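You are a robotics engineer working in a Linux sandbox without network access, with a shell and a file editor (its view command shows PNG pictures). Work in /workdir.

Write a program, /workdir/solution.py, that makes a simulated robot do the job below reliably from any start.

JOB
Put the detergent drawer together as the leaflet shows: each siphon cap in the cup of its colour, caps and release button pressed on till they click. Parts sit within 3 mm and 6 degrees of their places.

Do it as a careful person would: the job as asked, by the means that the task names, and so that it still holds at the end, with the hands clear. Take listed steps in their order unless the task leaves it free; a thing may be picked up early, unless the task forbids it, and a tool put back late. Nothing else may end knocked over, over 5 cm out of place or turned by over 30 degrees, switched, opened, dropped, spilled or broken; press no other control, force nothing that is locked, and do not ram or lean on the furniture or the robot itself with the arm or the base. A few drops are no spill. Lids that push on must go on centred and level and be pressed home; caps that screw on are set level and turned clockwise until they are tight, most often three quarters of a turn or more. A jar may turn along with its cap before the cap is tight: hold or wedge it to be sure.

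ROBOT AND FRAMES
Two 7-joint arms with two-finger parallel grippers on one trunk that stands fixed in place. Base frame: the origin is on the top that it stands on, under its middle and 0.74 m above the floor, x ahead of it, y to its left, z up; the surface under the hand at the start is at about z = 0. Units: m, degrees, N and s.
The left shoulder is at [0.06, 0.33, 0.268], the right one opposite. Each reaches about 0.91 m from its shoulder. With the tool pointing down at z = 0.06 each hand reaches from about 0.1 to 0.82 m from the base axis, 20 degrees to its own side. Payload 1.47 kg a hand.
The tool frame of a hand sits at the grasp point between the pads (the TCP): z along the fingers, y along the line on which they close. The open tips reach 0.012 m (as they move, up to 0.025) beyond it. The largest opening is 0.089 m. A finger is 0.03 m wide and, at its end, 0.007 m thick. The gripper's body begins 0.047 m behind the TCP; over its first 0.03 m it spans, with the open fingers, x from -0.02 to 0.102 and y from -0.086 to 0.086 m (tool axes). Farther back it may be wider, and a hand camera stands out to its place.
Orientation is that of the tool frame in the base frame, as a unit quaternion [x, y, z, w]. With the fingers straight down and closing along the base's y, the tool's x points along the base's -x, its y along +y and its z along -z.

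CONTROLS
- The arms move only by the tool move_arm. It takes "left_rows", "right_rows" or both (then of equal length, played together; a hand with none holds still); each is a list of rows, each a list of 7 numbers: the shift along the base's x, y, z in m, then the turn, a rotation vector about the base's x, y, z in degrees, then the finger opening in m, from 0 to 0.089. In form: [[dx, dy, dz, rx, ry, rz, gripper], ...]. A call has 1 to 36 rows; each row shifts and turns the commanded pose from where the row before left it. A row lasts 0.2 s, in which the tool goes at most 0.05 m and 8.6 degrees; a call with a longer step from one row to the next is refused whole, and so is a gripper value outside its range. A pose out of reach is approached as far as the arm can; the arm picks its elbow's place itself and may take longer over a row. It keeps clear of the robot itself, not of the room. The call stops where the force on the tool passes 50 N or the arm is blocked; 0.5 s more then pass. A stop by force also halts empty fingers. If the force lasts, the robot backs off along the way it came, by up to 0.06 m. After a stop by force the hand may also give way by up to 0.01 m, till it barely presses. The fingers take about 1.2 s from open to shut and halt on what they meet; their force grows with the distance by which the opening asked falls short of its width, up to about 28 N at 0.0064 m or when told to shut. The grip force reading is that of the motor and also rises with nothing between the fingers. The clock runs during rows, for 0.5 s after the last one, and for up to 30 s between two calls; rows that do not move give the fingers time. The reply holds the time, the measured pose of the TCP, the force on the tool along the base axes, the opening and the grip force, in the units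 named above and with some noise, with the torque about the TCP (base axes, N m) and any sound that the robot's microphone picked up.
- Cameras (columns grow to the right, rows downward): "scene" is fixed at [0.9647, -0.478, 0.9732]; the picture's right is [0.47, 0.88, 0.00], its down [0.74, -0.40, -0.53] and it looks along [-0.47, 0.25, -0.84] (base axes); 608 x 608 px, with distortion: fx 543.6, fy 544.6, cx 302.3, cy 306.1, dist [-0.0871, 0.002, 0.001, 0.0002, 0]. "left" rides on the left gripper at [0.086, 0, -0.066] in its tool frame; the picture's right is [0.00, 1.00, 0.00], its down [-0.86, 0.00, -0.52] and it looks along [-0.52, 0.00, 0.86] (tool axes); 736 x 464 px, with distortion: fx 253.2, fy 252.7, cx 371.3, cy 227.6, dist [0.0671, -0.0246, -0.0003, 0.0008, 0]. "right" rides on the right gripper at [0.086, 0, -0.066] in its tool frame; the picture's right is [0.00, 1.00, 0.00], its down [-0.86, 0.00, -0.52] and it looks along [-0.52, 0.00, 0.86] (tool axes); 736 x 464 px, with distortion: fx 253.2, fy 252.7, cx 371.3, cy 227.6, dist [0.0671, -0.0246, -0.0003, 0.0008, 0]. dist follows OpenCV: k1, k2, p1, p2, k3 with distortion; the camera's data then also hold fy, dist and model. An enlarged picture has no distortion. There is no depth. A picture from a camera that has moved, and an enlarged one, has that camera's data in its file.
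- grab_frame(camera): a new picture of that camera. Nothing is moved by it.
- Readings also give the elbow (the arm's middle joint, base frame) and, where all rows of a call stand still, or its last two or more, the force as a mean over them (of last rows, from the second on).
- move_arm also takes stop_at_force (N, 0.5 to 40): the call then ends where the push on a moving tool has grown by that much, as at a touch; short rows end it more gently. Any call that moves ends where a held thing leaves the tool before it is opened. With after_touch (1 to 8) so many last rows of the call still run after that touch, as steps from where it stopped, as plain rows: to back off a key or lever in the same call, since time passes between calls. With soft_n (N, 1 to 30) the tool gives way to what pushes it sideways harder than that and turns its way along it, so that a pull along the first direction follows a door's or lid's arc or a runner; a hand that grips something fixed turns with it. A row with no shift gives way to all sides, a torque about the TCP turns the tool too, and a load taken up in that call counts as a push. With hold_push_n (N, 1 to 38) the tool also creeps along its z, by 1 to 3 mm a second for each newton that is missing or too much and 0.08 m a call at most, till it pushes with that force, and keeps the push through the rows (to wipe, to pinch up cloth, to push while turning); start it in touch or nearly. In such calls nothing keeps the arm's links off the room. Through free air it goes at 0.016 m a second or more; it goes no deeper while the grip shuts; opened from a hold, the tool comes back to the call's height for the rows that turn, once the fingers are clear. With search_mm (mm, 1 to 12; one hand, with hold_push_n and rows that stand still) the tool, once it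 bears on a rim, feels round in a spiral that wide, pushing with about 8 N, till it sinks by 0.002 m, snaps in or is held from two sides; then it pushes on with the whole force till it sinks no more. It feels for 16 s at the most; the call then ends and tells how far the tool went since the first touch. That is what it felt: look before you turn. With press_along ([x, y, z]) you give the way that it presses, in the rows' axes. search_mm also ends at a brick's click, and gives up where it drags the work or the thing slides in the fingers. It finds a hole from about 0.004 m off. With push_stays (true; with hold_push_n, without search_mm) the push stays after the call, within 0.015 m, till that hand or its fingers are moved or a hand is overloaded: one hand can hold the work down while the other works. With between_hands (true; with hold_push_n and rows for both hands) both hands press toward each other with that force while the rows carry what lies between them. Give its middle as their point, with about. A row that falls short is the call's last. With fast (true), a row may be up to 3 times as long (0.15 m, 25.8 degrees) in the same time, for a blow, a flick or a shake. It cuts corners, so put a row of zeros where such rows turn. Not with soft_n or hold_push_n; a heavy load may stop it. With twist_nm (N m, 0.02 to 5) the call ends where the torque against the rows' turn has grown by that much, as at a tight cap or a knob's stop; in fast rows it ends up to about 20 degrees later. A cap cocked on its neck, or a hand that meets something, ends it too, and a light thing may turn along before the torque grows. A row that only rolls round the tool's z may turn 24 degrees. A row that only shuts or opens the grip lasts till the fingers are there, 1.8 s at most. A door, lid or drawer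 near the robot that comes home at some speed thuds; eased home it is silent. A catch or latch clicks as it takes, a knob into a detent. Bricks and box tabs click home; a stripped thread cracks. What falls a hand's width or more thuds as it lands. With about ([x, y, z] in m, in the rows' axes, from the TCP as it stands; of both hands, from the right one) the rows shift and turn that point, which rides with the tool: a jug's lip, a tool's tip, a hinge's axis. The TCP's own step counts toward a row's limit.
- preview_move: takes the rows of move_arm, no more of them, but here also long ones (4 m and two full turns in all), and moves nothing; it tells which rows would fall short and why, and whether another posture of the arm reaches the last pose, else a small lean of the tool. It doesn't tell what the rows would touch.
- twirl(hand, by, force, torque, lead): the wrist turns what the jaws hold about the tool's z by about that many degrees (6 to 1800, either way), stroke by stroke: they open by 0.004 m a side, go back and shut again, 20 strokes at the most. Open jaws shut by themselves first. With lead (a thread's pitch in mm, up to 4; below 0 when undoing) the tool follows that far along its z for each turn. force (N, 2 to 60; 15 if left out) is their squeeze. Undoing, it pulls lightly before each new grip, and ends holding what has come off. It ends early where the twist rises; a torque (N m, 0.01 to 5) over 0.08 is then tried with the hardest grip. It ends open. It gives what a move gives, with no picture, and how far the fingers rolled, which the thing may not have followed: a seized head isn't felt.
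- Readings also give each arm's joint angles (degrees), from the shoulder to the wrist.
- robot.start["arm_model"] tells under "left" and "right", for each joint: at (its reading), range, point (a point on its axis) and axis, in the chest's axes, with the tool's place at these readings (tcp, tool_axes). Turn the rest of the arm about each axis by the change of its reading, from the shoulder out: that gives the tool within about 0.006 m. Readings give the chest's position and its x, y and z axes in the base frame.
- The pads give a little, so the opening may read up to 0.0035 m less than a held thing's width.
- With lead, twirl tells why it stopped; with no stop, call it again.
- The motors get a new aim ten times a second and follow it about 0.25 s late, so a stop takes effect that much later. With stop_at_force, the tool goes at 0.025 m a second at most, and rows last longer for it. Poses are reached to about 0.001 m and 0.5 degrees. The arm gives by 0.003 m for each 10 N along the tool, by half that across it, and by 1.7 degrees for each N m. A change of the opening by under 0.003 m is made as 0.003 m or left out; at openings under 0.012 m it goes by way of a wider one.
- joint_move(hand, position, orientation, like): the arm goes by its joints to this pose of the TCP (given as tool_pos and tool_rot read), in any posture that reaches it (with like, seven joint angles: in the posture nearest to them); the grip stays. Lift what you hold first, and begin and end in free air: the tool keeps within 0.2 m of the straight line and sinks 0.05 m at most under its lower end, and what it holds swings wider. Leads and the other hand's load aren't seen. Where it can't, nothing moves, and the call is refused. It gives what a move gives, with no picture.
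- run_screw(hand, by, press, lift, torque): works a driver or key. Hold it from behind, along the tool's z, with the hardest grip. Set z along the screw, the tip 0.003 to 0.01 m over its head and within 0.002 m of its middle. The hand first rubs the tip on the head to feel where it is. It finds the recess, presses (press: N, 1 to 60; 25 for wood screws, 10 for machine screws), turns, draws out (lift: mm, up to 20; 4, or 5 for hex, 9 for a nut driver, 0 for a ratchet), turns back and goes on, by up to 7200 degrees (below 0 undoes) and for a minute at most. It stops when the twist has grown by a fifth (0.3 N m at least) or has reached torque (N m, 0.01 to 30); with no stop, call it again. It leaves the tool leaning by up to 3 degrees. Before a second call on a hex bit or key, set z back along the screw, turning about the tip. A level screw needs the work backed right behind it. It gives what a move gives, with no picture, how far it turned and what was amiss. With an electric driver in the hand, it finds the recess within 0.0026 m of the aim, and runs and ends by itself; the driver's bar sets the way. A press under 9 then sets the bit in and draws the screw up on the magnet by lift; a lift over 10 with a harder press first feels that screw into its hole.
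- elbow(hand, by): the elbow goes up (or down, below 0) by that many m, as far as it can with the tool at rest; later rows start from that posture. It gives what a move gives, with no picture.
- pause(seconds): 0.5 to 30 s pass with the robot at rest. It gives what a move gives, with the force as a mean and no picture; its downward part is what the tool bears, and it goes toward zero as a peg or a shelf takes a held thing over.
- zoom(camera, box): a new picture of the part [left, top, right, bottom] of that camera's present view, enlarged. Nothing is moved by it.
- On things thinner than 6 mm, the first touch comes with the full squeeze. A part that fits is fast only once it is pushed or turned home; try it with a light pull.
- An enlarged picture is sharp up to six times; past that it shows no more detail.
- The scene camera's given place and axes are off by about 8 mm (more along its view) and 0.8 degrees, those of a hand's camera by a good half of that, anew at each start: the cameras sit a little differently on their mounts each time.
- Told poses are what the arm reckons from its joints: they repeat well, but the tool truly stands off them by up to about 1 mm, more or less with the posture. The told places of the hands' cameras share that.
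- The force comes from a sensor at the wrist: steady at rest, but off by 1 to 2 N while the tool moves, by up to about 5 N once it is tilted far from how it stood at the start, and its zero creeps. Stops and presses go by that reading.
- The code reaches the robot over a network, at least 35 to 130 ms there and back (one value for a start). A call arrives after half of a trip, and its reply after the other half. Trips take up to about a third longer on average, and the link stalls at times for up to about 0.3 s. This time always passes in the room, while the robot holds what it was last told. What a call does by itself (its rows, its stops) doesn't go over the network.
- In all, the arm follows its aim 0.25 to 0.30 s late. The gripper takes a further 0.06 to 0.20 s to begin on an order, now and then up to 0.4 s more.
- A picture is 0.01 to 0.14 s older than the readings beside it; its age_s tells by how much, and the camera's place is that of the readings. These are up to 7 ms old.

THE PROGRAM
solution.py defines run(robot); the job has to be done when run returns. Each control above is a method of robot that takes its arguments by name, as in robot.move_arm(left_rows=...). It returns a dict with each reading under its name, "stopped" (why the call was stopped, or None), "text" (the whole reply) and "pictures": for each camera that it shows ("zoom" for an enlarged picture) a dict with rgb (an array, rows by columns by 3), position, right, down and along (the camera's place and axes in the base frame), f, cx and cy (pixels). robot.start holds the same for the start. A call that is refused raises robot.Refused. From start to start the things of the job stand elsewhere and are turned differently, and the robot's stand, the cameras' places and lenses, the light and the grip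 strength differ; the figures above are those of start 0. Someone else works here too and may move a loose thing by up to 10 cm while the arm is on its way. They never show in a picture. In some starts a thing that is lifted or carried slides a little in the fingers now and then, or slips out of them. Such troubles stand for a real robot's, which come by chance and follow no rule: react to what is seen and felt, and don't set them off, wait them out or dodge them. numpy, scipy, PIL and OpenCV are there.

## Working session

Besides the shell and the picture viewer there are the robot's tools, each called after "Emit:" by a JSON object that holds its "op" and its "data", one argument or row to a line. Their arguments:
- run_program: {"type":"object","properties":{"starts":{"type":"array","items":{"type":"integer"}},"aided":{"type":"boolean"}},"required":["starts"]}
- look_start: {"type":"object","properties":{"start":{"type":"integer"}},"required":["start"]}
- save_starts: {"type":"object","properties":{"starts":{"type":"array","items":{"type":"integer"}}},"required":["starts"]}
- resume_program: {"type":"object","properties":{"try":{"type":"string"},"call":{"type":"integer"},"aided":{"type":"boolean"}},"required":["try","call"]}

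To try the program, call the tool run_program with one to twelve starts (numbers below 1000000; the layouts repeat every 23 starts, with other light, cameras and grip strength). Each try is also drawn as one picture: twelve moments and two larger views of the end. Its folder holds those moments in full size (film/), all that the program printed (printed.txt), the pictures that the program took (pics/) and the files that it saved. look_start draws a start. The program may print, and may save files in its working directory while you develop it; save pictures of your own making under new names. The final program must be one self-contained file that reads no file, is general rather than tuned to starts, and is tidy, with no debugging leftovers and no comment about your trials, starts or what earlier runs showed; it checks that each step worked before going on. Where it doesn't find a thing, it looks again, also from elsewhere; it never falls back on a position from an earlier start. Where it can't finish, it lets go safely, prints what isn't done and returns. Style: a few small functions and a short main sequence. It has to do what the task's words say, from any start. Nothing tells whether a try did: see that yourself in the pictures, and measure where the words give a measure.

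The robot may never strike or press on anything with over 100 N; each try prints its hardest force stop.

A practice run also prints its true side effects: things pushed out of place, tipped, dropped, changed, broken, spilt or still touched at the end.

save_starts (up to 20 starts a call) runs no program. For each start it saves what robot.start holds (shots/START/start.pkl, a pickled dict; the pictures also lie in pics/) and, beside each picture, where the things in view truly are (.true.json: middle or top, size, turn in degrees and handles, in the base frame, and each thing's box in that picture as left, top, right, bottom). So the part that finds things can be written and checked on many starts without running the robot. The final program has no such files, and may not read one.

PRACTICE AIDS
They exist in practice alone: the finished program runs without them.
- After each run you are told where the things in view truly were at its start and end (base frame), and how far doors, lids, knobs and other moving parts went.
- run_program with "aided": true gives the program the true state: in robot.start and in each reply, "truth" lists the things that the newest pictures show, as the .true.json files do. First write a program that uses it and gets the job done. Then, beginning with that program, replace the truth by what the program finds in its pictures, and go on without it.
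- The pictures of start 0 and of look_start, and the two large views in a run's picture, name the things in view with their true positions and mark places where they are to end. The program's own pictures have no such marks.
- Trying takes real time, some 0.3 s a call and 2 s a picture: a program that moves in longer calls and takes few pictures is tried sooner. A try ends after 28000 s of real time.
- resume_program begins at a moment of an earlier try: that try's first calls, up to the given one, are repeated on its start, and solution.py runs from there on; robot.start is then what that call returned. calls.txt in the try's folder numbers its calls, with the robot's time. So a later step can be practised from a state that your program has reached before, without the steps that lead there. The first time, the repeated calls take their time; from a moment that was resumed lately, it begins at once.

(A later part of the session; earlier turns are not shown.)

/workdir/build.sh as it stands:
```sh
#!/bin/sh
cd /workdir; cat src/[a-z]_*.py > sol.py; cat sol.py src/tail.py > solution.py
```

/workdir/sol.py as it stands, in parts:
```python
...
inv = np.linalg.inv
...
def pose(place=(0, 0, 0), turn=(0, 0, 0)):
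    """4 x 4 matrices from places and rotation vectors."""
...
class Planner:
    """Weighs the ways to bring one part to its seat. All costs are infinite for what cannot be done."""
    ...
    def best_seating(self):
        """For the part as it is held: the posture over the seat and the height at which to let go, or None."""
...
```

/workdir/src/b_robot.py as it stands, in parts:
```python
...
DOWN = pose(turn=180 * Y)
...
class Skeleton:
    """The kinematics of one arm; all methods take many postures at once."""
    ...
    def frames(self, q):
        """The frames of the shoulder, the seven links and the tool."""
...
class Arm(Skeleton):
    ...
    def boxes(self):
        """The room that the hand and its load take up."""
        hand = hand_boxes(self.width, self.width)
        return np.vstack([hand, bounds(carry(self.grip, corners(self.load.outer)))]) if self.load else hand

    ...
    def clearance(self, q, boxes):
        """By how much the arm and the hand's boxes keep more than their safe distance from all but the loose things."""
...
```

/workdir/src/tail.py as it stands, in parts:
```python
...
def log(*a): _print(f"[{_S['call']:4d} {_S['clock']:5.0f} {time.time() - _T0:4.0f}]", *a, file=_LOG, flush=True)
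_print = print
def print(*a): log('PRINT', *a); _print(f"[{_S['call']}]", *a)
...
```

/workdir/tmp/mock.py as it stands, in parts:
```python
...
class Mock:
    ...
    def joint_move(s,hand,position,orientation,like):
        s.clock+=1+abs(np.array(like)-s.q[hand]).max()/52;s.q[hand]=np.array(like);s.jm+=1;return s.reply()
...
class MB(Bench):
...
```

Emit:
{"op": "run_program", "data": {
  "starts": [9,0,3,14],
  "aided": true
}}

```text
start 9: the program ran to its end; ended at 280 s after 293 calls; force stops 0; side effects: drawer bleach is still touched; picture: runs/016_start9/film.png
truly, at the start (base frame, m): detergent drawer middle [0.332, -0.294, 0.023], turned -43.0 degrees; drawer divider middle [0.637, -0.346, 0.036], turned -45.0 degrees; liquid flap middle [0.606, -0.377, 0.035], turned 45.0 degrees; softener cup middle [0.481, -0.438, 0.016], turned -12.0 degrees; bleach cup middle [0.258, -0.417, 0.016], turned -69.0 degrees; cup cover middle [0.132, -0.193, 0.009], turned -35.0 degrees; drawer front middle [0.155, 0.048, 0.029], turned 53.0 degrees; blue siphon cap middle [0.459, -0.247, 0.008], turned -135.0 degrees; green siphon cap middle [0.342, -0.603, 0.008], turned 89.0 degrees; release button middle [0.201, -0.055, 0.009], turned 42.0 degrees; leaflet middle [0.489, -0.019, 0.133], turned -47.0 degrees; slotted block middle [0.621, -0.361, 0.01], turned -45.0 degrees
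truly, at the end (base frame, m): detergent drawer middle [0.331, -0.293, 0.023], turned -43.0 degrees; drawer divider middle [0.333, -0.295, 0.032], turned -44.0 degrees; liquid flap middle [0.342, -0.344, 0.031], turned 137.0 degrees; softener cup middle [0.319, -0.241, 0.02], turned -43.0 degrees; bleach cup middle [0.325, -0.288, 0.392], turned -44.0 degrees; cup cover middle [0.132, -0.193, 0.009], turned -35.0 degrees; drawer front middle [0.155, 0.048, 0.029], turned 53.0 degrees; blue siphon cap middle [0.459, -0.247, 0.008], turned -135.0 degrees; green siphon cap middle [0.342, -0.603, 0.008], turned 89.0 degrees; release button middle [0.201, -0.055, 0.009], turned 42.0 degrees
 moved
[202] green cap: it found no way there; nothing moved
[204] green cap: it found no way there; nothing moved
[206] green cap: it found no way there; nothing moved
[208] green cap: it found no way there; nothing moved
[210] green cap: it found no way there; nothing moved
[212] green cap: it found no way there; nothing moved
[214] green cap: it found no way there; nothing moved
[216] green cap: it found no way there; nothing moved
[218] green cap: it found no way there; nothing moved
[220] green cap: it found no way there; nothing moved
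[220] not done: green cap
[222] cover: it found no way there; nothing moved
[224] cover: it found no way there; nothing moved
[226] cover: it found no way there; nothing moved
[228] cover: it found no way there; nothing moved
[230] cover: it found no way there; nothing moved
[232] cover: it found no way there; nothing moved
[234] cover: it found no way there; nothing moved
[236] cover: it found no way there; nothing moved
[238] cover: it found no way there; nothing moved
[240] cover: it found no way there; nothing moved
[242] cover: it found no way there; nothing moved
[244] cover: it found no way there; nothing moved
[244] not done: cover
[246] button: it found no way there; nothing moved
[248] button: it found no way there; nothing moved
[250] button: it found no way there; nothing moved
[252] button: it found no way there; nothing moved
[254] button: it found no way there; nothing moved
[256] button: it found no way there; nothing moved
[258] button: it found no way there; nothing moved
[260] button: it found no way there; nothing moved
[262] button: it found no way there; nothing moved
[264] button: it found no way there; nothing moved
[266] button: it found no way there; nothing moved
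[268] button: it found no way there; nothing moved
[268] not done: button
[270] front: it found no way there; nothing moved
[272] front: it found no way there; nothing moved
[274] front: it found no way there; nothing moved
[276] front: it found no way there; nothing moved
[278] front: it found no way there; nothing moved
[280] front: it found no way there; nothing moved
[282] front: it found no way there; nothing moved
[284] front: it found no way there; nothing moved
[286] front: it found no way there; nothing moved
[288] front: it found no way there; nothing moved
[290] front: it found no way there; nothing moved
[292] front: it found no way there; nothing moved
[292] not done: front
clock 279.9 calls 293 pics 135 cpu 82 wall 1090

start 0: the program ran to its end; ended at 89 s after 67 calls; force stops 0; side effects: drawer divider is still touched; picture: runs/016_start0/film.png
truly, at the start (base frame, m): detergent drawer middle [0.374, -0.256, 0.023], turned -160.0 degrees; drawer divider middle [0.076, -0.129, 0.036], turned 101.0 degrees; liquid flap middle [0.119, -0.121, 0.035], turned -169.0 degrees; softener cup middle [0.229, -0.048, 0.016], turned -107.0 degrees; bleach cup middle [0.269, 0.113, 0.016], turned -151.0 degrees; cup cover middle [0.686, -0.34, 0.009], turned 152.0 degrees; drawer front middle [0.659, -0.594, 0.029], turned 128.0 degrees; blue siphon cap middle [0.637, -0.44, 0.008], turned 111.0 degrees; green siphon cap middle [0.226, -0.346, 0.008], turned -61.0 degrees; release button middle [0.459, -0.484, 0.009], turned -163.0 degrees; leaflet middle [0.249, -0.566, 0.133], turned 139.0 degrees
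truly, at the end (base frame, m): detergent drawer middle [0.374, -0.256, 0.023], turned -160.0 degrees; drawer divider middle [0.189, -0.115, 0.167], turned 77.0 degrees; liquid flap middle [0.119, -0.121, 0.035], turned -169.0 degrees; softener cup middle [0.229, -0.048, 0.016], turned -107.0 degrees; bleach cup middle [0.269, 0.113, 0.016], turned -151.0 degrees; cup cover middle [0.686, -0.34, 0.009], turned 152.0 degrees; drawer front middle [0.659, -0.594, 0.029], turned 128.0 degrees; blue siphon cap middle [0.637, -0.44, 0.008], turned 111.0 degrees; green siphon cap middle [0.226, -0.346, 0.008], turned -61.0 degrees; release button middle [0.459, -0.484, 0.009], turned -163.0 degrees; slotted block middle [0.098, -0.125, 0.01], turned 101.0 degrees
[56] divider: it found no way there; nothing moved
[57] divider: it found no way there; nothing moved
[58] divider: it found no way there; nothing moved
[59] divider: it found no way there; nothing moved
[60] divider: it found no way there; nothing moved
[61] divider: it found no way there; nothing moved
[62] divider: it found no way there; nothing moved
[63] divider: it found no way there; nothing moved
[64] divider: it found no way there; nothing moved
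[65] divider: it found no way there; nothing moved
[66] divider: it found no way there; nothing moved
[67] divider: it found no way there; nothing moved
[67] not done: divider
Traceback (most recent call last):
  File "solution.py", line 1563, in run
    else: _run(_Proxy(robot))
          ~~~~^^^^^^^^^^^^^^^
  File "solution.py", line 1476, in run
    if not fit_part(bench, part):
           ~~~~~~~~^^^^^^^^^^^^^
  File "solution.py", line 1546, in g
    out = f(*a, **k)
  File "solution.py", line 1451, in fit_part
    seating = planner.best_seating() if planner.direct[number] < planner.onward[number] + .5 else None
                                        ~~~~~~~~~~~~~~^^^^^^^^
TypeError: 'NoneType' object is not subscriptable

clock 86.5 calls 67 pics 25 cpu 20 wall 289

start 3: the program ran to its end; ended at 90 s after 69 calls; force stops 0; side effects: drawer divider is still touched; picture: runs/016_start3/film.png
truly, at the start (base frame, m): detergent drawer middle [0.286, 0.342, 0.023], turned -102.0 degrees; drawer divider middle [0.163, -0.067, 0.036], turned -172.0 degrees; liquid flap middle [0.157, -0.023, 0.035], turned -82.0 degrees; softener cup middle [0.055, 0.177, 0.016], turned 107.0 degrees; bleach cup middle [0.344, 0.12, 0.016], turned -141.0 degrees; cup cover middle [0.39, 0.493, 0.009], turned -47.0 degrees; drawer front middle [0.574, 0.352, 0.029], turned -55.0 degrees; blue siphon cap middle [0.494, 0.383, 0.008], turned -13.0 degrees; green siphon cap middle [0.146, 0.124, 0.008], turned -178.0 degrees; release button middle [0.52, 0.449, 0.009], turned -49.0 degrees; leaflet middle [0.6, 0.158, 0.133], turned -138.0 degrees; slotted block middle [0.16, -0.045, 0.01], turned -172.0 degrees
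truly, at the end (base frame, m): detergent drawer middle [0.286, 0.342, 0.023], turned -102.0 degrees; drawer divider middle [0.602, 0.117, 0.498], turned 13.0 degrees; liquid flap middle [0.157, -0.023, 0.035], turned -82.0 degrees; softener cup middle [0.055, 0.177, 0.016], turned 107.0 degrees; bleach cup middle [0.344, 0.12, 0.016], turned -141.0 degrees; cup cover middle [0.39, 0.493, 0.009], turned -47.0 degrees; drawer front middle [0.574, 0.352, 0.029], turned -55.0 degrees; blue siphon cap middle [0.494, 0.383, 0.008], turned -13.0 degrees; green siphon cap middle [0.146, 0.124, 0.008], turned -178.0 degrees; release button middle [0.52, 0.449, 0.009], turned -49.0 degrees; leaflet middle [0.6, 0.158, 0.133], turned -138.0 degrees
[58] divider: it found no way there; nothing moved
[59] divider: it found no way there; nothing moved
[60] divider: it found no way there; nothing moved
[61] divider: it found no way there; nothing moved
[62] divider: it found no way there; nothing moved
[63] divider: it found no way there; nothing moved
[64] divider: it found no way there; nothing moved
[65] divider: it found no way there; nothing moved
[66] divider: it found no way there; nothing moved
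[67] divider: it found no way there; nothing moved
[68] divider: it found no way there; nothing moved
[69] divider: it found no way there; nothing moved
[69] not done: divider
Traceback (most recent call last):
  File "solution.py", line 1563, in run
    else: _run(_Proxy(robot))
          ~~~~^^^^^^^^^^^^^^^
  File "solution.py", line 1476, in run
    if not fit_part(bench, part):
           ~~~~~~~~^^^^^^^^^^^^^
  File "solution.py", line 1546, in g
    out = f(*a, **k)
  File "solution.py", line 1451, in fit_part
    seating = planner.best_seating() if planner.direct[number] < planner.onward[number] + .5 else None
                                        ~~~~~~~~~~~~~~^^^^^^^^
TypeError: 'NoneType' object is not subscriptable

clock 88.5 calls 69 pics 25 cpu 22 wall 304

start 14: the program ran to its end; ended at 80 s after 64 calls; force stops 0; side effects: drawer divider is still touched; picture: runs/016_start14/film.png
truly, at the start (base frame, m): detergent drawer middle [0.294, -0.295, 0.023], turned 104.0 degrees; drawer divider middle [0.529, -0.394, 0.036], turned -45.0 degrees; liquid flap middle [0.498, -0.426, 0.035], turned 45.0 degrees; softener cup middle [0.594, -0.639, 0.016], turned -43.0 degrees; bleach cup middle [0.727, -0.484, 0.016], turned -141.0 degrees; cup cover middle [0.119, -0.122, 0.009], turned -95.0 degrees; drawer front middle [0.203, 0.029, 0.029], turned 152.0 degrees; blue siphon cap middle [0.388, -0.205, 0.008], turned -39.0 degrees; green siphon cap middle [0.374, -0.525, 0.008], turned 88.0 degrees; release button middle [0.489, -0.256, 0.009], turned -3.0 degrees; leaflet middle [0.533, -0.074, 0.133], turned -43.0 degrees; slotted block middle [0.514, -0.41, 0.01], turned -45.0 degrees
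truly, at the end (base frame, m): detergent drawer middle [0.294, -0.295, 0.023], turned 104.0 degrees; drawer divider middle [0.645, -0.302, 0.33], turned -69.0 degrees; liquid flap middle [0.498, -0.426, 0.035], turned 45.0 degrees; softener cup middle [0.594, -0.639, 0.016], turned -43.0 degrees; bleach cup middle [0.727, -0.484, 0.016], turned -141.0 degrees; cup cover middle [0.119, -0.122, 0.009], turned -95.0 degrees; drawer front middle [0.203, 0.029, 0.029], turned 152.0 degrees; blue siphon cap middle [0.388, -0.205, 0.008], turned -39.0 degrees; green siphon cap middle [0.374, -0.525, 0.008], turned 88.0 degrees; release button middle [0.489, -0.256, 0.009], turned -3.0 degrees; leaflet middle [0.533, -0.074, 0.133], turned -43.0 degrees; slotted block middle [0.513, -0.41, 0.01], turned -45.0 degrees
[53] divider: it found no way there; nothing moved
[54] divider: it found no way there; nothing moved
[55] divider: it found no way there; nothing moved
[56] divider: it found no way there; nothing moved
[57] divider: it found no way there; nothing moved
[58] divider: it found no way there; nothing moved
[59] divider: it found no way there; nothing moved
[60] divider: it found no way there; nothing moved
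[61] divider: it found no way there; nothing moved
[62] divider: it found no way there; nothing moved
[63] divider: it found no way there; nothing moved
[64] divider: it found no way there; nothing moved
[64] not done: divider
Traceback (most recent call last):
  File "solution.py", line 1563, in run
    else: _run(_Proxy(robot))
          ~~~~^^^^^^^^^^^^^^^
  File "solution.py", line 1476, in run
    if not fit_part(bench, part):
           ~~~~~~~~^^^^^^^^^^^^^
  File "solution.py", line 1546, in g
    out = f(*a, **k)
  File "solution.py", line 1451, in fit_part
    seating = planner.best_seating() if planner.direct[number] < planner.onward[number] + .5 else None
                                        ~~~~~~~~~~~~~~^^^^^^^^
TypeError: 'NoneType' object is not subscriptable

clock 78.8 calls 64 pics 25 cpu 22 wall 269
```

```bash
cd /workdir && tmp/lg 016_start0 48 57; echo; tmp/lg 016_start3 52 59; echo; tmp/lg 016_start14 48 54; echo; tmp/lg 016_start9 62 175 | grep -v "fit drawer"
```

```text
[48 78 237] rec divider q0.98 e416 c[75.3 -128.1 35.2] yaw100.8 z[-0.0, 0.0, 1.0] ERR[-0.7 0.9 -0.8] yaw101.0 tilt0
[49 80 242] mv r n4 d[0.1 0.4 -38.9] r[-0.2 -0.5 0.] o40.0 -> p [77. -128.5 96.6] F [-0.2 0.5 0.1] w40.0 g0.2 
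[50 80 244] fit divider q0.90 e340 c[75.3 -127.8 35.1] yaw100.8 z[-0.0, 0.0, 1.0] d[-0. 0.3 -0.1] r[-0.1 -0. -0.1] ERR[-0.7 1.2 -0.9] yaw101.0 tilt0
[51 82 249] mv r n6 d[-0.1 -0.2 -21.7] r[-0. -0.1 0.] o40.0 saf=5 -> p [76.8 -128.4 74.6] F [-0.4 0.3 -0.6] w40.0 g0.0 
[52 83 253] mv r n1 d[0. 0. 0.] o0.0 -> p [76.9 -128.3 74.9] F [-0.4 0.7 0.6] w32.0 g28.0 
[53 85 261] mv r n6 d[0. 0. 83.5] o0.0 -> p [76.6 -128.5 158.4] F [-0.3 0.9 -0.6] w32.0 g27.8 
[54 85 264] fit divider q0.91 e346 c[76. -128. 117.8] yaw100.7 z[0.0, 0.01, 1.0] d[0.5 -0.1 -0.8] r[-0. 0.5 -0.1] ERR[0. 1. -1.2] yaw101.0 tilt0
[54 85 264] INSERT divider
[55 86 270] joint_move r dq1.4 q[-2 -42 38 148 -146 -57 30] -> p [183.4 -122.6 205.] F [0.1 0. -0.7] w32.0 g27.6 
[56 86 272] joint_move REFUSED it found no way there; nothing moved
[56 86 272] PRINT divider: it found no way there; nothing moved
[56 86 272] RECOVER divider
[56 86 272] INSERT divider
[57 86 273] joint_move REFUSED it found no way there; nothing moved
[57 86 273] PRINT divider: it found no way there; nothing moved
[57 86 273] RECOVER divider
[57 86 273] INSERT divider

[52 81 256] mv l n1 d[0. 0. 0.] o0.0 -> p [162. -67. 74.8] F [-0.2 -0.3 2.1] w31.9 g28.1 
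[53 83 265] mv l n6 d[0. 0. 82.3] o0.0 -> p [162.3 -67.9 156.9] F [0.3 0.5 -0.4] w31.9 g27.4 
[54 83 268] fit divider q0.93 e281 c[161.4 -67. 116.4] yaw-172.3 z[-0.0, -0.0, 1.0] d[0.1 0.3 -1.2] r[-0.2 -0.1 0.1] ERR[-1.6 1. -1.6] yaw-172.0 tilt0
[54 83 268] INSERT divider
[55 86 280] joint_move l dq3.2 q[66 -17 -12 130 42 24 -2] -> p [357.8 -118.1 372.3] F [0.4 -0.2 -0.1] w31.9 g28.4 
[56 88 287] joint_move l dq2.5 q[69 -28 -35 124 81 -2 6] -> p [571.2 140.2 505.7] F [0.3 0.4 -0.1] w31.9 g28.1 
[57 88 290] joint_move l dq2.6 q[69 -28 -35 124 81 -2 6] -> p [571. 139.4 505.5] F [0.2 0.3 0.] w31.9 g27.8 
[58 88 291] joint_move REFUSED it found no way there; nothing moved
[58 88 291] PRINT divider: it found no way there; nothing moved
[58 88 291] RECOVER divider
[58 88 292] INSERT divider
[59 88 293] joint_move REFUSED it found no way there; nothing moved
[59 88 293] PRINT divider: it found no way there; nothing moved
[59 88 293] RECOVER divider
[59 88 293] INSERT divider

[48 72 221] mv r n6 d[0.2 -0.2 -21.] r[-0. 0.1 -0.2] o40.0 saf=5 -> p [528.4 -394.5 75.1] F [0.1 0.3 0.] w39.6 g0.1 
[49 74 229] mv r n1 d[0. 0. 0.] o0.0 -> p [528.6 -395.1 75.5] F [-0.1 0.3 0.1] w32.0 g27.6 
[50 76 238] mv r n6 d[0. 0. 82.7] o0.0 -> p [528.5 -394.8 157.7] F [0.2 0.2 -0.4] w32.0 g27.7 
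[51 76 240] fit divider q0.77 e281 c[530.2 -396.9 117.5] yaw-44.3 z[0.0, 0.0, 1.0] d[0.3 -0.3 -0.3] r[-0.1 0.2 -0.3] ERR[1.2 -1.9 -0.5] yaw-45.0 tilt0
[51 76 240] INSERT divider
[52 79 252] joint_move r dq1.4 q[42 -15 -31 134 71 -4 -95] -> p [611.2 -309.5 348.8] F [-0.1 0.3 -0.3] w32.0 g28.0 
[53 79 253] joint_move REFUSED it found no way there; nothing moved
[53 79 253] PRINT divider: it found no way there; nothing moved
[53 79 253] RECOVER divider
[53 79 253] INSERT divider
[54 79 254] joint_move REFUSED it found no way there; nothing moved
[54 79 254] PRINT divider: it found no way there; nothing moved
[54 79 254] RECOVER divider
[54 79 254] INSERT divider

[62 105 320] mv r n4 d[1.6 -1.3 -39.] r[0.1 0. 0.1] o40.0 -> p [636.6 -347.2 95.9] F [0.4 0.1 0.1] w40.2 g0.0 
[63 105 322] fit divider q0.93 e369 c[637.6 -346.1 35.3] yaw134.6 z[0.0, 0.0, 1.0] d[0.1 -0.1 -0.] ERR[0.6 -0.1 -0.7] yaw-45.0 tilt0
[64 106 324] mv r n1 d[-0.6 1.2 0.1] r[0.1 -0. 0.1] o40.0 -> p [635.6 -345.5 96.1] F [0.2 0.4 0.1] w40.2 g0.1 
[65 108 328] mv r n6 d[0.4 -0.5 -21.3] r[-0.4 0.2 0.] o40.0 saf=5 -> p [636.4 -345.4 74.] F [0. 0.5 -0.2] w40.2 g0.1 
[66 110 334] mv r n1 d[0. 0. 0.] o0.0 -> p [636.5 -345.5 74.4] F [0.2 0.7 0.6] w32.0 g28.0 
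[67 111 342] mv r n6 d[0. 0. 83.1] o0.0 -> p [636.1 -345.9 157.4] F [0.1 0.3 -0.6] w32.0 g28.3 
[68 111 344] fit divider q0.95 e453 c[637.9 -346.7 118.2] yaw134.4 z[0.01, 0.0, 1.0] d[0.1 -0.4 0.5] r[0.1 0.2 -0.2] ERR[0.9 -0.7 -0.8] yaw-45.0 tilt0
[68 111 344] INSERT divider
[69 114 354] joint_move r dq0.7 q[6 -35 1 160 0 55 -39] -> p [332.9 -296.4 157.2] F [0.3 0.5 -0.3] w32.0 g27.8 
[69 114 355] LINE_UP divider 46
[71 114 360] fit divider q0.98 e401 c[334.9 -297.5 117.9] yaw136.1 z[0.0, 0.0, 1.0] d[-0.2 -0.1 -0.2] r[0.1 -0.2 0.2] ERR[0.9 -0.5 -1.1] yaw-43.0 tilt0
[72 115 366] mv r n3 d[0.3 0. -40.1] r[0.1 -0.1 -0.2] o0.0 -> p [333.9 -296.5 117.3] F [0.1 0.3 -0.5] w32.0 g27.9 
[74 115 370] fit divider q0.92 e385 c[335.2 -297.2 78.] yaw135.5 z[-0.0, -0.01, 1.0] d[0.1 -0.2 0.1] r[-0. 0.2 -0.1] ERR[1.2 -1.2 -1.] yaw-44.0 tilt1
[75 116 374] mv r n1 d[-0.3 0.4 -0.2] r[-0.3 -0.1 0.5] o0.0 -> p [333.2 -296.3 117.3] F [-0.1 0.2 -0.3] w32.0 g28.4 
[75 116 374] LOWER 4
[76 118 383] mv r n6 d[0. 0. -8.] o0.0 saf=3 -> p [332.8 -296.3 109.2] F [0.4 0.1 -0.4] w32.0 g28.0 
[77 121 400] mv r n13 d[0. 0. -37.9] o0.0 saf=5 -> p [333.1 -296.4 71.3] F [0.2 0.4 -0.5] w32.0 g27.5 
[77 121 400] -> 0.0
[78 123 403] mv r n1 d[0. 0. 0.] o40.0 -> p [333.3 -296.4 71.3] F [0.2 0.4 -0.1] w40.2 g0.1 
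[79 124 407] mv r n4 d[0. 0. 42.8] o40.0 -> p [332.8 -296. 114.1] F [0.5 0.5 0.1] w40.2 g0.0 
[79 124 407] MISFIT divider
[81 124 410] fit divider q0.75 e253 c[335.1 -296.7 31.7] yaw135.8 z[0.0, -0.01, 1.0] d[0. 0.3 -0.1] r[0.4 0.2 -0.1] ERR[1.1 -0.7 -0.3] yaw-43.0 tilt0
[81 124 410] -> 1.0132934728666958
[81 124 410] FIT_PART flap
[81 124 410] PICK_UP
[81 124 410] APPROACH
[82 127 417] joint_move r dq0.3 q[-4 20 -1 107 1 52 -50] -> p [605.1 -376.6 134.5] F [0.3 0.2 -0.3] w40.2 g0.0 
[82 127 418] LOOK flap
[82 127 418] IDENTIFY ['flap'] [606.9 -375.7 34.6]
[83 127 420] rec flap q0.91 e128 c[606.3 -377.5 34.] yaw134.5 z[0.0, -0.0, 1.0] ERR[1.3 -0.5 -1.] yaw45.0 tilt0
[84 129 424] mv r n5 d[-0.5 -1. -40.5] r[-0.6 0.6 0.8] o32.0 -> p [604.4 -377.5 94.3] F [0. 0.5 0.] w32.0 g0.1 
[85 129 426] fit flap q0.82 e109 c[606.6 -377.6 33.8] yaw134.5 z[0.0, -0.0, 1.0] d[0.3 -0.1 -0.2] ERR[1.6 -0.6 -1.2] yaw45.0 tilt0
[86 131 430] mv r n6 d[0.4 -0.2 -23.1] r[-0.2 -0.1 0.3] o32.0 saf=5 -> p [604.6 -377. 71.3] F [0.3 0.2 0.] w32.0 g0.1 
[87 132 435] mv r n1 d[0. 0. 0.] o0.0 -> p [604.5 -377. 71.3] F [0.2 0.4 0.] w24.2 g28.3 
[88 134 443] mv r n6 d[0. 0. 83.1] o0.0 -> p [604.5 -377.1 154.1] F [0.2 0.3 -0.7] w24.2 g27.8 
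[89 134 445] fit flap q0.83 e99 c[606.3 -377.6 117.4] yaw134.6 z[0.01, 0.01, 1.0] d[0.2 -0.3 0.2] r[-0.7 0.4 -0.1] ERR[1.3 -0.6 -0.6] yaw45.0 tilt0
[89 134 445] INSERT flap
[90 137 455] joint_move r dq0.4 q[26 -36 -30 158 -20 57 -123] -> p [341.8 -345.5 153.9] F [0.6 0.2 -0.1] w24.2 g28.0 
[90 137 456] LINE_UP flap 46
[92 137 460] fit flap q0.86 e105 c[343.2 -345.2 116.8] yaw-134.1 z[0.01, -0.01, 1.0] d[0.1 0.1 0.] r[0.4 0.4 -0.1] ERR[2.2 -0.2 -1.2] yaw137.0 tilt1
[93 138 465] mv r n3 d[0.7 -0.1 -40.1] r[-0.4 -0.4 0.2] o0.0 -> p [342.9 -345.7 113.8] F [0.1 0.6 -0.3] w24.2 g28.0 
[95 138 469] fit flap q0.81 e93 c[344.9 -346.4 76.2] yaw-134.2 z[0.0, 0.0, 1.0] d[0.2 -0.3 -0.3] r[0.1 -0.1 -0.2] ERR[1.9 -0.4 -1.8] yaw137.0 tilt0
[96 140 472] mv r n1 d[-0.4 0.8 0.5] r[0. -0.1 0.4] o0.0 -> p [343. -344.8 114.5] F [0.4 0.3 0.] w24.2 g27.5 
[96 140 472] LOWER 4
[97 141 479] mv r n6 d[0. 0. -8.] o0.0 saf=3 -> p [342.3 -344.5 106.3] F [0.4 -0.1 0.3] w24.2 g28.2 
[98 144 492] mv r n11 d[0. 0. -31.8] o0.0 saf=5 -> p [342.6 -344.7 74.9] F [0.4 0.2 -0.3] w24.2 g27.8 
[98 144 492] -> 0.3999999999999915
[99 145 496] mv r n1 d[0. 0. 0.] o32.2 -> p [342.5 -344.8 74.8] F [0.3 0.1 0.] w32.0 g0.0 
[100 146 498] mv r n3 d[0. 0. 40.4] o32.2 -> p [342.4 -344.8 114.6] F [0.1 0.1 -0.1] w32.0 g0.1 
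[100 146 498] MISFIT flap
[102 146 502] fit flap q0.83 e93 c[343.5 -345.2 29.9] yaw-134.4 z[0.01, 0.01, 1.0] d[-0.9 0.4 -0.8] r[-0.7 0.8 -0.5] ERR[1.5 -0.2 -1.1] yaw137.0 tilt0
[102 146 502] -> 1.3956290589839766
[102 146 502] FIT_PART blue cup
[102 146 502] PICK_UP
[102 146 502] APPROACH
[103 149 508] joint_move r dq0.2 q[-14 7 0 124 0 48 -91] -> p [517.8 -444.2 135.4] F [0.1 0.7 -0.1] w32.0 g0.1 
[103 149 508] LOOK blue cup
[103 149 508] IDENTIFY ['blue cup'] [481.3 -436.2 16.3]
[104 149 512] rec blue cup q0.94 e471 c[482.2 -437.7 16.] yaw-12.5 z[-0.0, 0.0, 1.0] ERR[1.2 0.3 -0.] yaw-12.0 tilt0
[105 153 518] mv r n7 d[0.2 -1.5 -69.7] r[-0.1 -0.2 0.2] o11.0 -> p [516.8 -445.2 64.6] F [0.1 0.4 -0.3] w10.9 g0.0 
[106 153 520] fit blue cup q0.98 e498 c[482.4 -437.5 15.9] yaw-12.4 z[0.0, 0.0, 1.0] d[0.2 0.2 -0.1] r[-0. 0.1 0.1] ERR[1.4 0.5 -0.1] yaw-12.0 tilt0
[107 154 522] mv r n1 d[1.5 -0.3 0.6] r[-0.1 0.2 0.2] o11.0 -> p [519.2 -445.7 65.3] F [0.1 0.4 -0.2] w10.9 g0.0 
[108 155 525] mv r n6 d[-0.9 0.2 -23.6] r[-0.1 0.4 -0.4] o11.0 saf=5 -> p [518.7 -445.8 42.6] F [0.3 0.4 -0.2] w10.9 g0.0 
[109 157 530] mv r n1 d[0. 0. 0.] o0.0 -> p [518.7 -445.7 42.4] F [0.3 0.3 -0.1] w2.7 g25.1 
[110 159 536] mv r n7 d[0. 0. 89.7] o0.0 -> p [518. -445.4 132.1] F [0.4 0.6 -0.4] w2.7 g24.5 
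[111 159 538] fit blue cup q0.98 e429 c[482.3 -437.3 105.] yaw-13.2 z[0.0, 0.0, 1.0] d[0.3 0.1 -1.1] r[0.3 -0.1 -0.5] ERR[1.3 -0.3 -1.] yaw-13.0 tilt0
[111 159 538] INSERT blue cup
[112 161 546] joint_move r dq0.5 q[1 -27 12 159 6 49 -39] -> p [347.4 -267.6 133.5] F [0.7 0.3 -0.2] w2.7 g24.8 
[112 161 546] LINE_UP blue cup 46
[114 161 550] fit blue cup q0.85 e226 c[322.3 -241.9 106.7] yaw-43.8 z[-0.0, 0.01, 1.0] d[0.4 -0. 0.2] r[-0.1 -0.2 0.2] ERR[2.3 -0.9 -0.3] yaw-43.0 tilt0
[115 163 554] mv r n3 d[-1.8 -0.2 -41.4] r[0.3 -0. -0.2] o0.0 -> p [346.1 -267.6 92.4] F [0.4 0.1 -0.5] w2.7 g24.9 
[117 163 557] fit blue cup q0.85 e256 c[320.6 -241.3 65.7] yaw-44.4 z[-0.0, -0.01, 1.0] d[-0. 0. -0.1] r[0.2 -0. -0.1] ERR[1.6 -0.3 -0.3] yaw-44.0 tilt0
[118 164 560] mv r n1 d[0.2 -0.1 0.1] r[-0.3 0.1 0.4] o0.0 -> p [346. -267.7 92.3] F [0.6 0.1 -0.5] w2.7 g24.9 
[118 164 560] LOWER 4
[119 166 566] mv r n6 d[0. 0. -8.] o0.0 saf=3 -> p [345.9 -267.8 84.1] F [0.4 0.3 -0.3] w2.7 g25.1 
[120 169 577] mv r n13 d[0. 0. -37.8] o0.0 saf=5 -> p [346.2 -267.7 46.7] F [0.5 0.4 -0.4] w2.7 g24.6 
[120 169 577] -> 0.3999999999999986
[121 170 581] mv r n1 d[0. 0. 0.] o10.7 -> p [346.3 -267.7 46.6] F [0.4 0.5 -0.1] w10.9 g0.0 
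[122 172 585] mv r n5 d[0. 0. 68.8] o10.7 -> p [345.7 -267.9 115.5] F [0.6 0.2 0.] w10.9 g0.0 
[122 172 585] MISFIT blue cup
[124 172 588] fit blue cup q0.84 e197 c[320.4 -241.5 19.9] yaw-44.1 z[0.0, -0.0, 1.0] d[-0.1 0.3 0.2] r[0.1 0.3 -0.1] ERR[1.4 -0.5 -0.1] yaw-43.0 tilt0
[124 172 588] -> 0.40590554693678293
[124 172 588] FIT_PART green cup
[124 172 588] PICK_UP
[124 172 588] APPROACH
[125 175 595] joint_move r dq6.1 q[29 -31 -25 156 68 -5 -57] -> p [505.2 -368.3 265.4] F [-0.9 0.7 -1.5] w10.9 g0.1 
[126 177 600] joint_move r dq1.7 q[59 -36 -62 149 141 -57 -84] -> p [262.1 -422. 134.9] F [0.7 0.3 -0.2] w10.9 g0.1 
[126 177 600] LOOK green cup
[126 177 600] IDENTIFY ['green cup'] [261.5 -415.7 16.1]
[127 177 602] rec green cup q0.90 e340 c[259.1 -417. 16.2] yaw-69.6 z[0.0, -0.0, 1.0] ERR[1.1 0. 0.2] yaw-69.0 tilt0
[128 180 608] mv r n7 d[-2.4 -1. -69.8] r[0.2 -0.1 -0.1] o16.0 -> p [260.3 -422.6 65.4] F [0.2 0.3 -0.1] w16.0 g0.0 
[129 180 610] fit green cup q0.94 e293 c[259.5 -417.2 15.9] yaw-69.7 z[0.0, -0.0, 1.0] d[0.4 -0.2 -0.3] r[0.1 0.1 -0.] ERR[1.5 -0.2 -0.1] yaw-69.0 tilt0
[130 182 615] mv r n8 d[-0.3 -0.6 -30.2] r[-0.2 -0.1 0.3] o16.0 saf=5 -> p [260.6 -423. 35.3] F [0.1 0.3 -0.1] w16.0 g0.0 
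[131 184 619] mv r n1 d[0. 0. 0.] o0.0 -> p [260.5 -423. 35.1] F [0.2 0.4 0.] w8.2 g28.5 
[132 185 624] mv r n7 d[0. 0. 90.4] o0.0 -> p [260.2 -423.7 106.3] F [0.3 0.4 -0.1] w0.0 g22.6 stopped in row 6 (right hand): the held thing left the tool
[132 185 624] PRINT green cup: stopped in row 6 (right hand): the held thing left the tool
[132 185 624] RECOVER green cup
[133 186 626] mv r n1 d[0. 0. 0.] o8.0 -> p [260.3 -423.7 106.3] F [0.4 0.4 0.] w8.2 g0.1 
[134 187 628] mv r n1 d[0. 0. 9.1] o8.0 -> p [259.8 -423.6 115.9] F [0.4 0.5 -0.3] w8.2 g0.0 
[134 187 628] IDENTIFY ['green cup'] [259.7 -417.7 18.]
[135 187 630] rec green cup q0.68 e164 c[269.2 -450. 15.8] yaw-156.2 z[0.0, -0.0, 1.0] ERR[0.2 -2. -0.2] yaw-66.0 tilt0
[135 187 630] PICK_UP
[135 187 630] APPROACH
[136 191 639] joint_move r dq1.3 q[56 -36 -66 146 140 -57 -4] -> p [260.9 -452.1 135.6] F [0.6 0.5 0.] w8.2 g0.0 
[136 191 639] LOOK green cup
[136 191 639] IDENTIFY ['green cup'] [269.2 -450. 15.8]
[137 191 643] rec green cup q0.99 e438 c[270.7 -447.9 16.] yaw-66.1 z[-0.0, -0.0, 1.0] ERR[1.7 0.1 -0.] yaw-66.0 tilt0
[138 196 652] joint_move r dq2.3 q[58 -33 -69 144 142 -56 83] -> p [271.5 -453.6 135.5] F [0.1 0.3 -0.3] w8.2 g0.2 
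[138 196 653] LOOK green cup
[138 196 653] IDENTIFY ['green cup'] [270.7 -447.9 16.]
[139 196 656] rec green cup q0.98 e421 c[270.5 -447.9 15.6] yaw-66.2 z[0.0, 0.0, 1.0] ERR[1.5 0.1 -0.4] yaw-66.0 tilt0
[140 199 663] mv r n8 d[0.3 -0.6 -70.4] r[0. -0.1 -0.2] o16.0 -> p [271.4 -454.2 65.1] F [0.3 0.5 0.5] w16.0 g0.1 
[141 199 664] fit green cup q0.91 e301 c[270.7 -447.8 15.6] yaw-66.1 z[0.0, 0.0, 1.0] d[0.2 0.1 -0.] r[-0.1 -0. 0.1] ERR[1.7 0.2 -0.4] yaw-66.0 tilt0
[142 202 669] mv r n8 d[0.5 0.5 -30.3] r[-0.1 0.3 0.3] o16.0 saf=5 -> p [272.6 -453.4 34.8] F [0.5 0.2 0.2] w16.0 g0.0 
[143 203 674] mv r n1 d[0. 0. 0.] o0.0 -> p [272.5 -453.4 34.7] F [0.5 0.4 0.1] w8.2 g28.4 
[144 205 681] mv r n7 d[0. 0. 90.6] o0.0 -> p [272.4 -453.4 125.7] F [0.3 0.5 -0.4] w8.2 g28.2 
[145 205 682] fit green cup q0.75 e148 c[271.4 -447.9 106.2] yaw-65.8 z[0.0, 0.0, 1.0] d[0.4 -0.5 -0.2] r[-0.1 -0.1 0.2] ERR[2.4 -0.9 -0.8] yaw-65.0 tilt0
[145 205 682] INSERT green cup
[146 207 690] joint_move r dq0.5 q[118 -34 -92 130 138 -57 96] -> p [375.4 -295.4 125.8] F [0.4 0.6 -0.5] w8.2 g27.9 
[146 207 690] LINE_UP green cup 46
[148 207 694] fit green cup q0.81 e185 c[372.1 -291.3 106.5] yaw-44.1 z[0.0, 0.0, 1.0] d[-0.3 0.3 0.3] r[-0. 0.1 0.1] ERR[2.1 -0.3 -0.5] yaw-43.0 tilt0
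[149 209 698] mv r n3 d[0.4 0.4 -40.5] r[0.2 -0.1 0.1] o0.0 -> p [375.1 -295.5 84.8] F [-0.1 0.5 0.] w8.2 g28.2 
[150 209 699] PRINT green cup: the drawer is not where it was
[150 209 699] RECOVER green cup
[151 210 704] mv r n3 d[0. 0. 40.4] o0.0 -> p [375.2 -295.7 126.2] F [0.4 0.5 -0.5] w8.2 g27.9 
[151 210 704] LOOK_ROUND drawer 0
[151 210 704] FACE [332.3 -293. 0.] 330 135.7
[152 212 709] joint_move r dq3.4 q[87 -26 -55 113 158 -84 82] -> p [330.3 -293. 330.8] F [0.4 0.3 -0.1] w8.2 g27.9 
[153 212 712] FACE [332.3 -293. 0.] 330 315.0
[154 212 714] joint_move REFUSED it found no way there; nothing moved
[154 212 714] PRINT green cup: it found no way there; nothing moved
[154 212 714] RECOVER green cup
[154 212 714] LOOK_ROUND drawer 0
[154 212 714] FACE [332.3 -293. 0.] 330 135.0
[155 212 718] FACE [332.3 -293. 0.] 330 315.0
[156 212 720] joint_move REFUSED it found no way there; nothing moved
[156 212 720] PRINT green cup: it found no way there; nothing moved
[156 212 720] RECOVER green cup
[156 212 720] LOOK_ROUND drawer 0
[156 212 720] FACE [332.3 -293. 0.] 330 135.0
[157 212 723] FACE [332.3 -293. 0.] 330 315.0
[158 212 725] joint_move REFUSED it found no way there; nothing moved
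[158 212 725] PRINT green cup: it found no way there; nothing moved
[158 212 725] RECOVER green cup
[158 212 725] LOOK_ROUND drawer 0
[158 212 725] FACE [332.3 -293. 0.] 330 135.0
[159 212 729] FACE [332.3 -293. 0.] 330 315.0
[160 212 731] joint_move REFUSED it found no way there; nothing moved
[160 212 731] PRINT green cup: it found no way there; nothing moved
[160 212 731] RECOVER green cup
[160 212 731] LOOK_ROUND drawer 0
[160 212 731] FACE [332.3 -293. 0.] 330 135.0
[161 212 734] FACE [332.3 -293. 0.] 330 315.0
[162 212 736] joint_move REFUSED it found no way there; nothing moved
[162 212 736] PRINT green cup: it found no way there; nothing moved
[162 212 736] RECOVER green cup
[162 212 736] LOOK_ROUND drawer 0
[162 212 736] FACE [332.3 -293. 0.] 330 135.0
[163 212 739] FACE [332.3 -293. 0.] 330 315.0
[164 212 741] joint_move REFUSED it found no way there; nothing moved
[164 212 741] PRINT green cup: it found no way there; nothing moved
[164 212 741] RECOVER green cup
[164 212 741] LOOK_ROUND drawer 0
[164 212 741] FACE [332.3 -293. 0.] 330 135.0
[165 212 744] FACE [332.3 -293. 0.] 330 315.0
[166 212 746] joint_move REFUSED it found no way there; nothing moved
[166 212 746] PRINT green cup: it found no way there; nothing moved
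[166 212 746] RECOVER green cup
[166 212 746] LOOK_ROUND drawer 0
[166 212 746] FACE [332.3 -293. 0.] 330 135.0
[167 212 750] FACE [332.3 -293. 0.] 330 315.0
[168 212 751] joint_move REFUSED it found no way there; nothing moved
[168 212 751] PRINT green cup: it found no way there; nothing moved
[168 212 751] RECOVER green cup
[168 212 751] LOOK_ROUND drawer 0
[168 212 751] FACE [332.3 -293. 0.] 330 135.0
[169 212 755] FACE [332.3 -293. 0.] 330 315.0
[170 212 757] joint_move REFUSED it found no way there; nothing moved
[170 212 757] PRINT green cup: it found no way there; nothing moved
[170 212 757] RECOVER green cup
[170 212 757] LOOK_ROUND drawer 0
[170 212 757] FACE [332.3 -293. 0.] 330 135.0
[171 212 760] FACE [332.3 -293. 0.] 330 315.0
[172 212 762] joint_move REFUSED it found no way there; nothing moved
[172 212 762] PRINT green cup: it found no way there; nothing moved
[172 212 762] RECOVER green cup
[172 212 762] PRINT not done: green cup
[172 212 762] FIT_PART blue cap
[172 212 762] LOOK_ROUND drawer 0
[172 212 762] FACE [332.3 -293. 0.] 330 135.0
[173 212 766] FACE [332.3 -293. 0.] 330 315.0
[174 212 768] joint_move REFUSED it found no way there; nothing moved
[174 212 768] PRINT blue cap: it found no way there; nothing moved
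[174 212 768] RECOVER blue cap
[174 212 768] LOOK_ROUND drawer 0
[174 212 768] FACE [332.3 -293. 0.] 330 135.0
[175 212 772] FACE [332.3 -293. 0.] 330 315.0
```

```bash
cd /workdir && ls runs/016_start{0,3,14,9}/*.pkl && cat > tmp/r1.py <<'EOF'
from mock import *
def restore(b,st):
    if st['side']!=b.arm.side: b.arm,b.idle=b.idle,b.arm
    vars(b).update(st['bench']);vars(b.arm).update(st['arm']);vars(b.idle).update(st['idle']);P={t.name:t for t in b.things}
    for n,(v,r) in st['things'].items(): vars(P[n]).update(v);P[n].riders=[P[x] for x in r]
    return P
if __name__=='__main__':
  for s,q,qpick in((0,[-2,-42,38,148,-146,-57,30],None),(14,[42,-15,-31,134,71,-4,-95],None),(3,[69,-28,-35,124,81,-2,6],None)):
    st=pickle.load(open(sorted(glob.glob(f'runs/016_start{s}/state_*.pkl'))[0],'rb'))['bench']
    R=Mock(s);b=MB(R);P=restore(b,st);arm=b.arm;part=P['divider']
    l=[x for x in open(f'runs/016_start{s}/log.txt') if 'joint_move '+b.idle.side[0] in x][-1];b.idle.q=np.array(l.split('q[')[1].split(']')[0].split(),float)
    l=[x for x in open(f'runs/016_start{s}/log.txt') if 'joint_move '+b.arm.side[0] in x]
    print(*[x[:110] for x in l[-5:]],sep='\n')
    arm.q=np.array(q,float);arm.T=arm.frames(arm.q)[0,8];arm.width=32;arm.load=part;arm.grip=inv(pose(67*Z)@DOWN@pose(turn=90*Z))
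    pl=Planner(b,part);goal=pl.best_seating()[0];print(s,'goal',goal.round())
    qs=np.linspace(arm.q,goal,7);arm.clearance(qs,arm.boxes());print(arm.gaps[:4].astype(int));print(arm.frames(qs)[:,8,:3,3].round().T)
EOF
python3 tmp/r1.py
```

```text
runs/016_start0/fits.pkl
runs/016_start0/state_44.pkl
runs/016_start0/state_67.pkl
runs/016_start14/fits.pkl
runs/016_start14/state_43.pkl
runs/016_start14/state_64.pkl
runs/016_start3/fits.pkl
runs/016_start3/state_45.pkl
runs/016_start3/state_69.pkl
runs/016_start9/fits.pkl
runs/016_start9/state_102.pkl
runs/016_start9/state_124.pkl
runs/016_start9/state_172.pkl
runs/016_start9/state_196.pkl
runs/016_start9/state_220.pkl
runs/016_start9/state_244.pkl
runs/016_start9/state_268.pkl
runs/016_start9/state_58.pkl
runs/016_start9/state_81.pkl
[  43    70  212]  joint_move r dq0.6 q[-21 -10   0 119   0  71  70] -> p [ 459.8 -479.9  278.9] F [ 0.2  0.4 
[  45    74  225]  joint_move r dq0.4 q[ -7 -22  28 135 -72   7  48] -> p [536.4 -92.7 378. ] F [ 0.5  0.  -0.
[  46    76  230]  joint_move r dq0.5 q[   1  -29   42  144 -108  -24   36] -> p [274.7  53.6 246.4] F [ 0.1 -
[  47    78  234]  joint_move r dq0.8 q[   8  -36   55  152 -144  -56   25] -> p [  76.6 -129.4  134.8] F [-0.
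[  55    86  270]  joint_move r dq1.4 q[  -2  -42   38  148 -146  -57   30] -> p [ 183.4 -122.6  205. ] F [ 0.
0 goal [ 13. -25.  -0. 153.  -0.  52.  84.]
[[168 182 185 188 191 192 191]
 [ 75 109 114 119 119 117 115]
 [ 49 122 170 223 247 243 169]
 [153 153 153 153 153 153 153]]
[[ 183.  254.  353.  445.  486.  455.  369.]
 [-125.  -29.  -10.  -71. -171. -247. -257.]
 [ 203.  245.  309.  338.  303.  226.  157.]]
[  38    58  178]  joint_move r dq0.6 q[-13  20 -13  90  24  61 -35] -> p [ 650.1 -529.9  261.7] F [-0.2 -0.2 
[  40    62  190]  joint_move r dq1.7 q[-30 -22  -2 130   0  71 -32] -> p [ 372.  -525.3  277.3] F [-0.2  0.4 
[  42    65  199]  joint_move r dq0.8 q[  8  -9   1 118   0  71 -36] -> p [ 485.  -260.2  277. ] F [ 0.   0.1 
[  44    68  208]  joint_move r dq0.5 q[ -8   8   1 124   0  48 -53] -> p [ 531.6 -393.3  135. ] F [-0.1  0.2 
[  52    79  252]  joint_move r dq1.4 q[ 42 -15 -31 134  71  -4 -95] -> p [ 611.2 -309.5  348.8] F [-0.1  0.3 
14 goal [  93.  -35.  -62.  144.  144.  -60. -139.]
[[198 204 211 220 229 239 249]
 [151 148 146 143 140 137 132]
 [321 297 268 235 201 159 112]
 [153 153 153 153 153 153 153]]
[[ 610.  589.  557.  511.  451.  377.  294.]
 [-316. -331. -341. -342. -331. -313. -293.]
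 [ 344.  331.  299.  255.  210.  174.  157.]]
[  46    72  226]  joint_move l dq8.1 q[ 40  -2 -10 123   1  58  34] -> p [449.9 100.1 202.4] F [ 0.1  0.6 -0.
[  47    74  233]  joint_move l dq3.8 q[ 72  -4   4 138   1  46  -8] -> p [163.6 -67.  134.5] F [0.5 0.4 0.2] 
[  55    86  280]  joint_move l dq3.2 q[ 66 -17 -12 130  42  24  -2] -> p [ 357.8 -118.1  372.3] F [ 0.4 -0.2 
[  56    88  287]  joint_move l dq2.5 q[ 69 -28 -35 124  81  -2   6] -> p [571.2 140.2 505.7] F [ 0.3  0.4 -0.
[  57    88  290]  joint_move l dq2.6 q[ 69 -28 -35 124  81  -2   6] -> p [571.  139.4 505.5] F [0.2 0.3 0. ] 
3 goal [ 78. -35. -59. 146. 145. -60.  33.]
[[222 223 225 227 228 230 232]
 [167 161 156 149 143 137 120]
 [355 331 283 236 192 119  49]
 [153 153 153 153 153 153 153]]
[[571. 577. 559. 517. 453. 373. 284.]
 [135. 192. 243. 285. 315. 332. 338.]
 [508. 441. 367. 292. 227. 180. 157.]]
```

```bash
cd /workdir && cat > tmp/resume.py <<'EOF'
def _resume(robot):
    sk = Skeleton('right')
    def jm(q, like=True):
        T = sk.frames(q)[0, 8]
        try:
            r = robot.joint_move(hand='right', position=(T[:3, 3] / 1000).tolist(), orientation=Rotation.from_matrix(T[:3, :3]).as_quat().tolist(), **(dict(like=list(map(float, q))) if like else {}))
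            log('OK', q, r['right_joint angles']); return np.array(r['right_joint angles'])
        except robot.Refused as e: log('NO', q, T[:3, 3])
    r = robot.pause(seconds=.5); q = np.array(r['right_joint angles']); _print(r['text'][:1500])
    goal = np.array([93., -35, -62, 144, 144, -60, -139])
    for lap in range(4):
        for s in (1, .85, .7, .55, .4, .25, .1):
            out = jm(q + s * (goal - q))
            if out is not None: q = out; break
        else: break
        if s == 1: break
    for g in ([70, -24, -50, 149, 156, -49, -150], [60, -20, -45, 140, 150, -50, -100], [0, -20, 0, 120, 170, -50, -100], [0, -20, 0, 120, 0, 50, -100], [93., -35, -62, 144, 144, -60, -139]):
        jm(np.array(g, float))
EOF
./build.sh
```

```text
(no output)
```

Emit:
{"op": "resume_program", "data": {
  "try": "016_start14",
  "call": 52
}}

```text
start 14: the program ran to its end; ended at 97 s after 15 calls; force stops 0; side effects: none; picture: runs/017_start14/film.png
truly, at the start (base frame, m): detergent drawer middle [0.294, -0.295, 0.023], turned 104.0 degrees; drawer divider middle [0.529, -0.394, 0.036], turned -45.0 degrees; liquid flap middle [0.498, -0.426, 0.035], turned 45.0 degrees; softener cup middle [0.594, -0.639, 0.016], turned -43.0 degrees; bleach cup middle [0.727, -0.484, 0.016], turned -141.0 degrees; cup cover middle [0.119, -0.122, 0.009], turned -95.0 degrees; drawer front middle [0.203, 0.029, 0.029], turned 152.0 degrees; blue siphon cap middle [0.388, -0.205, 0.008], turned -39.0 degrees; green siphon cap middle [0.374, -0.525, 0.008], turned 88.0 degrees; release button middle [0.489, -0.256, 0.009], turned -3.0 degrees; leaflet middle [0.533, -0.074, 0.133], turned -43.0 degrees; slotted block middle [0.514,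 -0.41, 0.01], turned -45.0 degrees
truly, at the end (base frame, m): detergent drawer middle [0.294, -0.295, 0.023], turned 104.0 degrees; drawer divider middle [0.415, -0.357, 0.002], turned -122.0 degrees; liquid flap middle [0.498, -0.426, 0.035], turned 45.0 degrees; softener cup middle [0.594, -0.639, 0.016], turned -43.0 degrees; bleach cup middle [0.727, -0.484, 0.016], turned -141.0 degrees; cup cover middle [0.119, -0.122, 0.009], turned -95.0 degrees; drawer front middle [0.203, 0.029, 0.029], turned 152.0 degrees; blue siphon cap middle [0.388, -0.205, 0.008], turned -39.0 degrees; green siphon cap middle [0.374, -0.525, 0.008], turned 88.0 degrees; release button middle [0.489, -0.256, 0.009], turned -3.0 degrees; slotted block middle [0.514, -0.411, 0.01], turned -45.0 degrees; leaflet middle [0.533, -0.074, 0.133], turned -43.0 degrees
clock: 79.9
left_tool_pos: [0.0242, 0.5267, 0.3793]
left_tool_rot: [-0.088, 0.996, 0.0, 0.002]
left_wrist_force: [0.0, 0.1, 0.2]
left_mean force: [0.01, 0.04, 0.2]
left_wrist_torque: [0.0, 0.02, 0.0]
left_gripper_width: 0.0888
left_grip_force: 0.0
left_joint angles: [-63.3, -56.6, -16.7, 131.2, -14.2, 103.8, 113.9]
left_elbow: [-0.051, 0.143, 0.4712]
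right_tool_pos: [0.6112, -0.3097, 0.3485]
right_tool_rot: [0.834, 0.226, 0.503, 0.026]
right_wrist_force: [-0.1, 0.2, -0.4]
right_mean force: [-0.05, 0.21, -0.4]
right_wrist_torque: [0.01, -0.01, -0.04]
right_gripper_width: 0.032
right_grip_force: 28.0
right_joint angles: [42.7, -14.9, -30.9, 133.6, 70.9, -4.4, -95.4]
right_elbow: [0.0548, -0.3721, 0.5629]
chest position: [0.0001, -0.0001, 0.268]
chest axes: [[1.0, 0.0, 0.0], [0.0, 1.0, 0.0], [0.0, 0.0, 1.0]]
clock 97.4 calls 15 pics 0 cpu 1 wall 206
```

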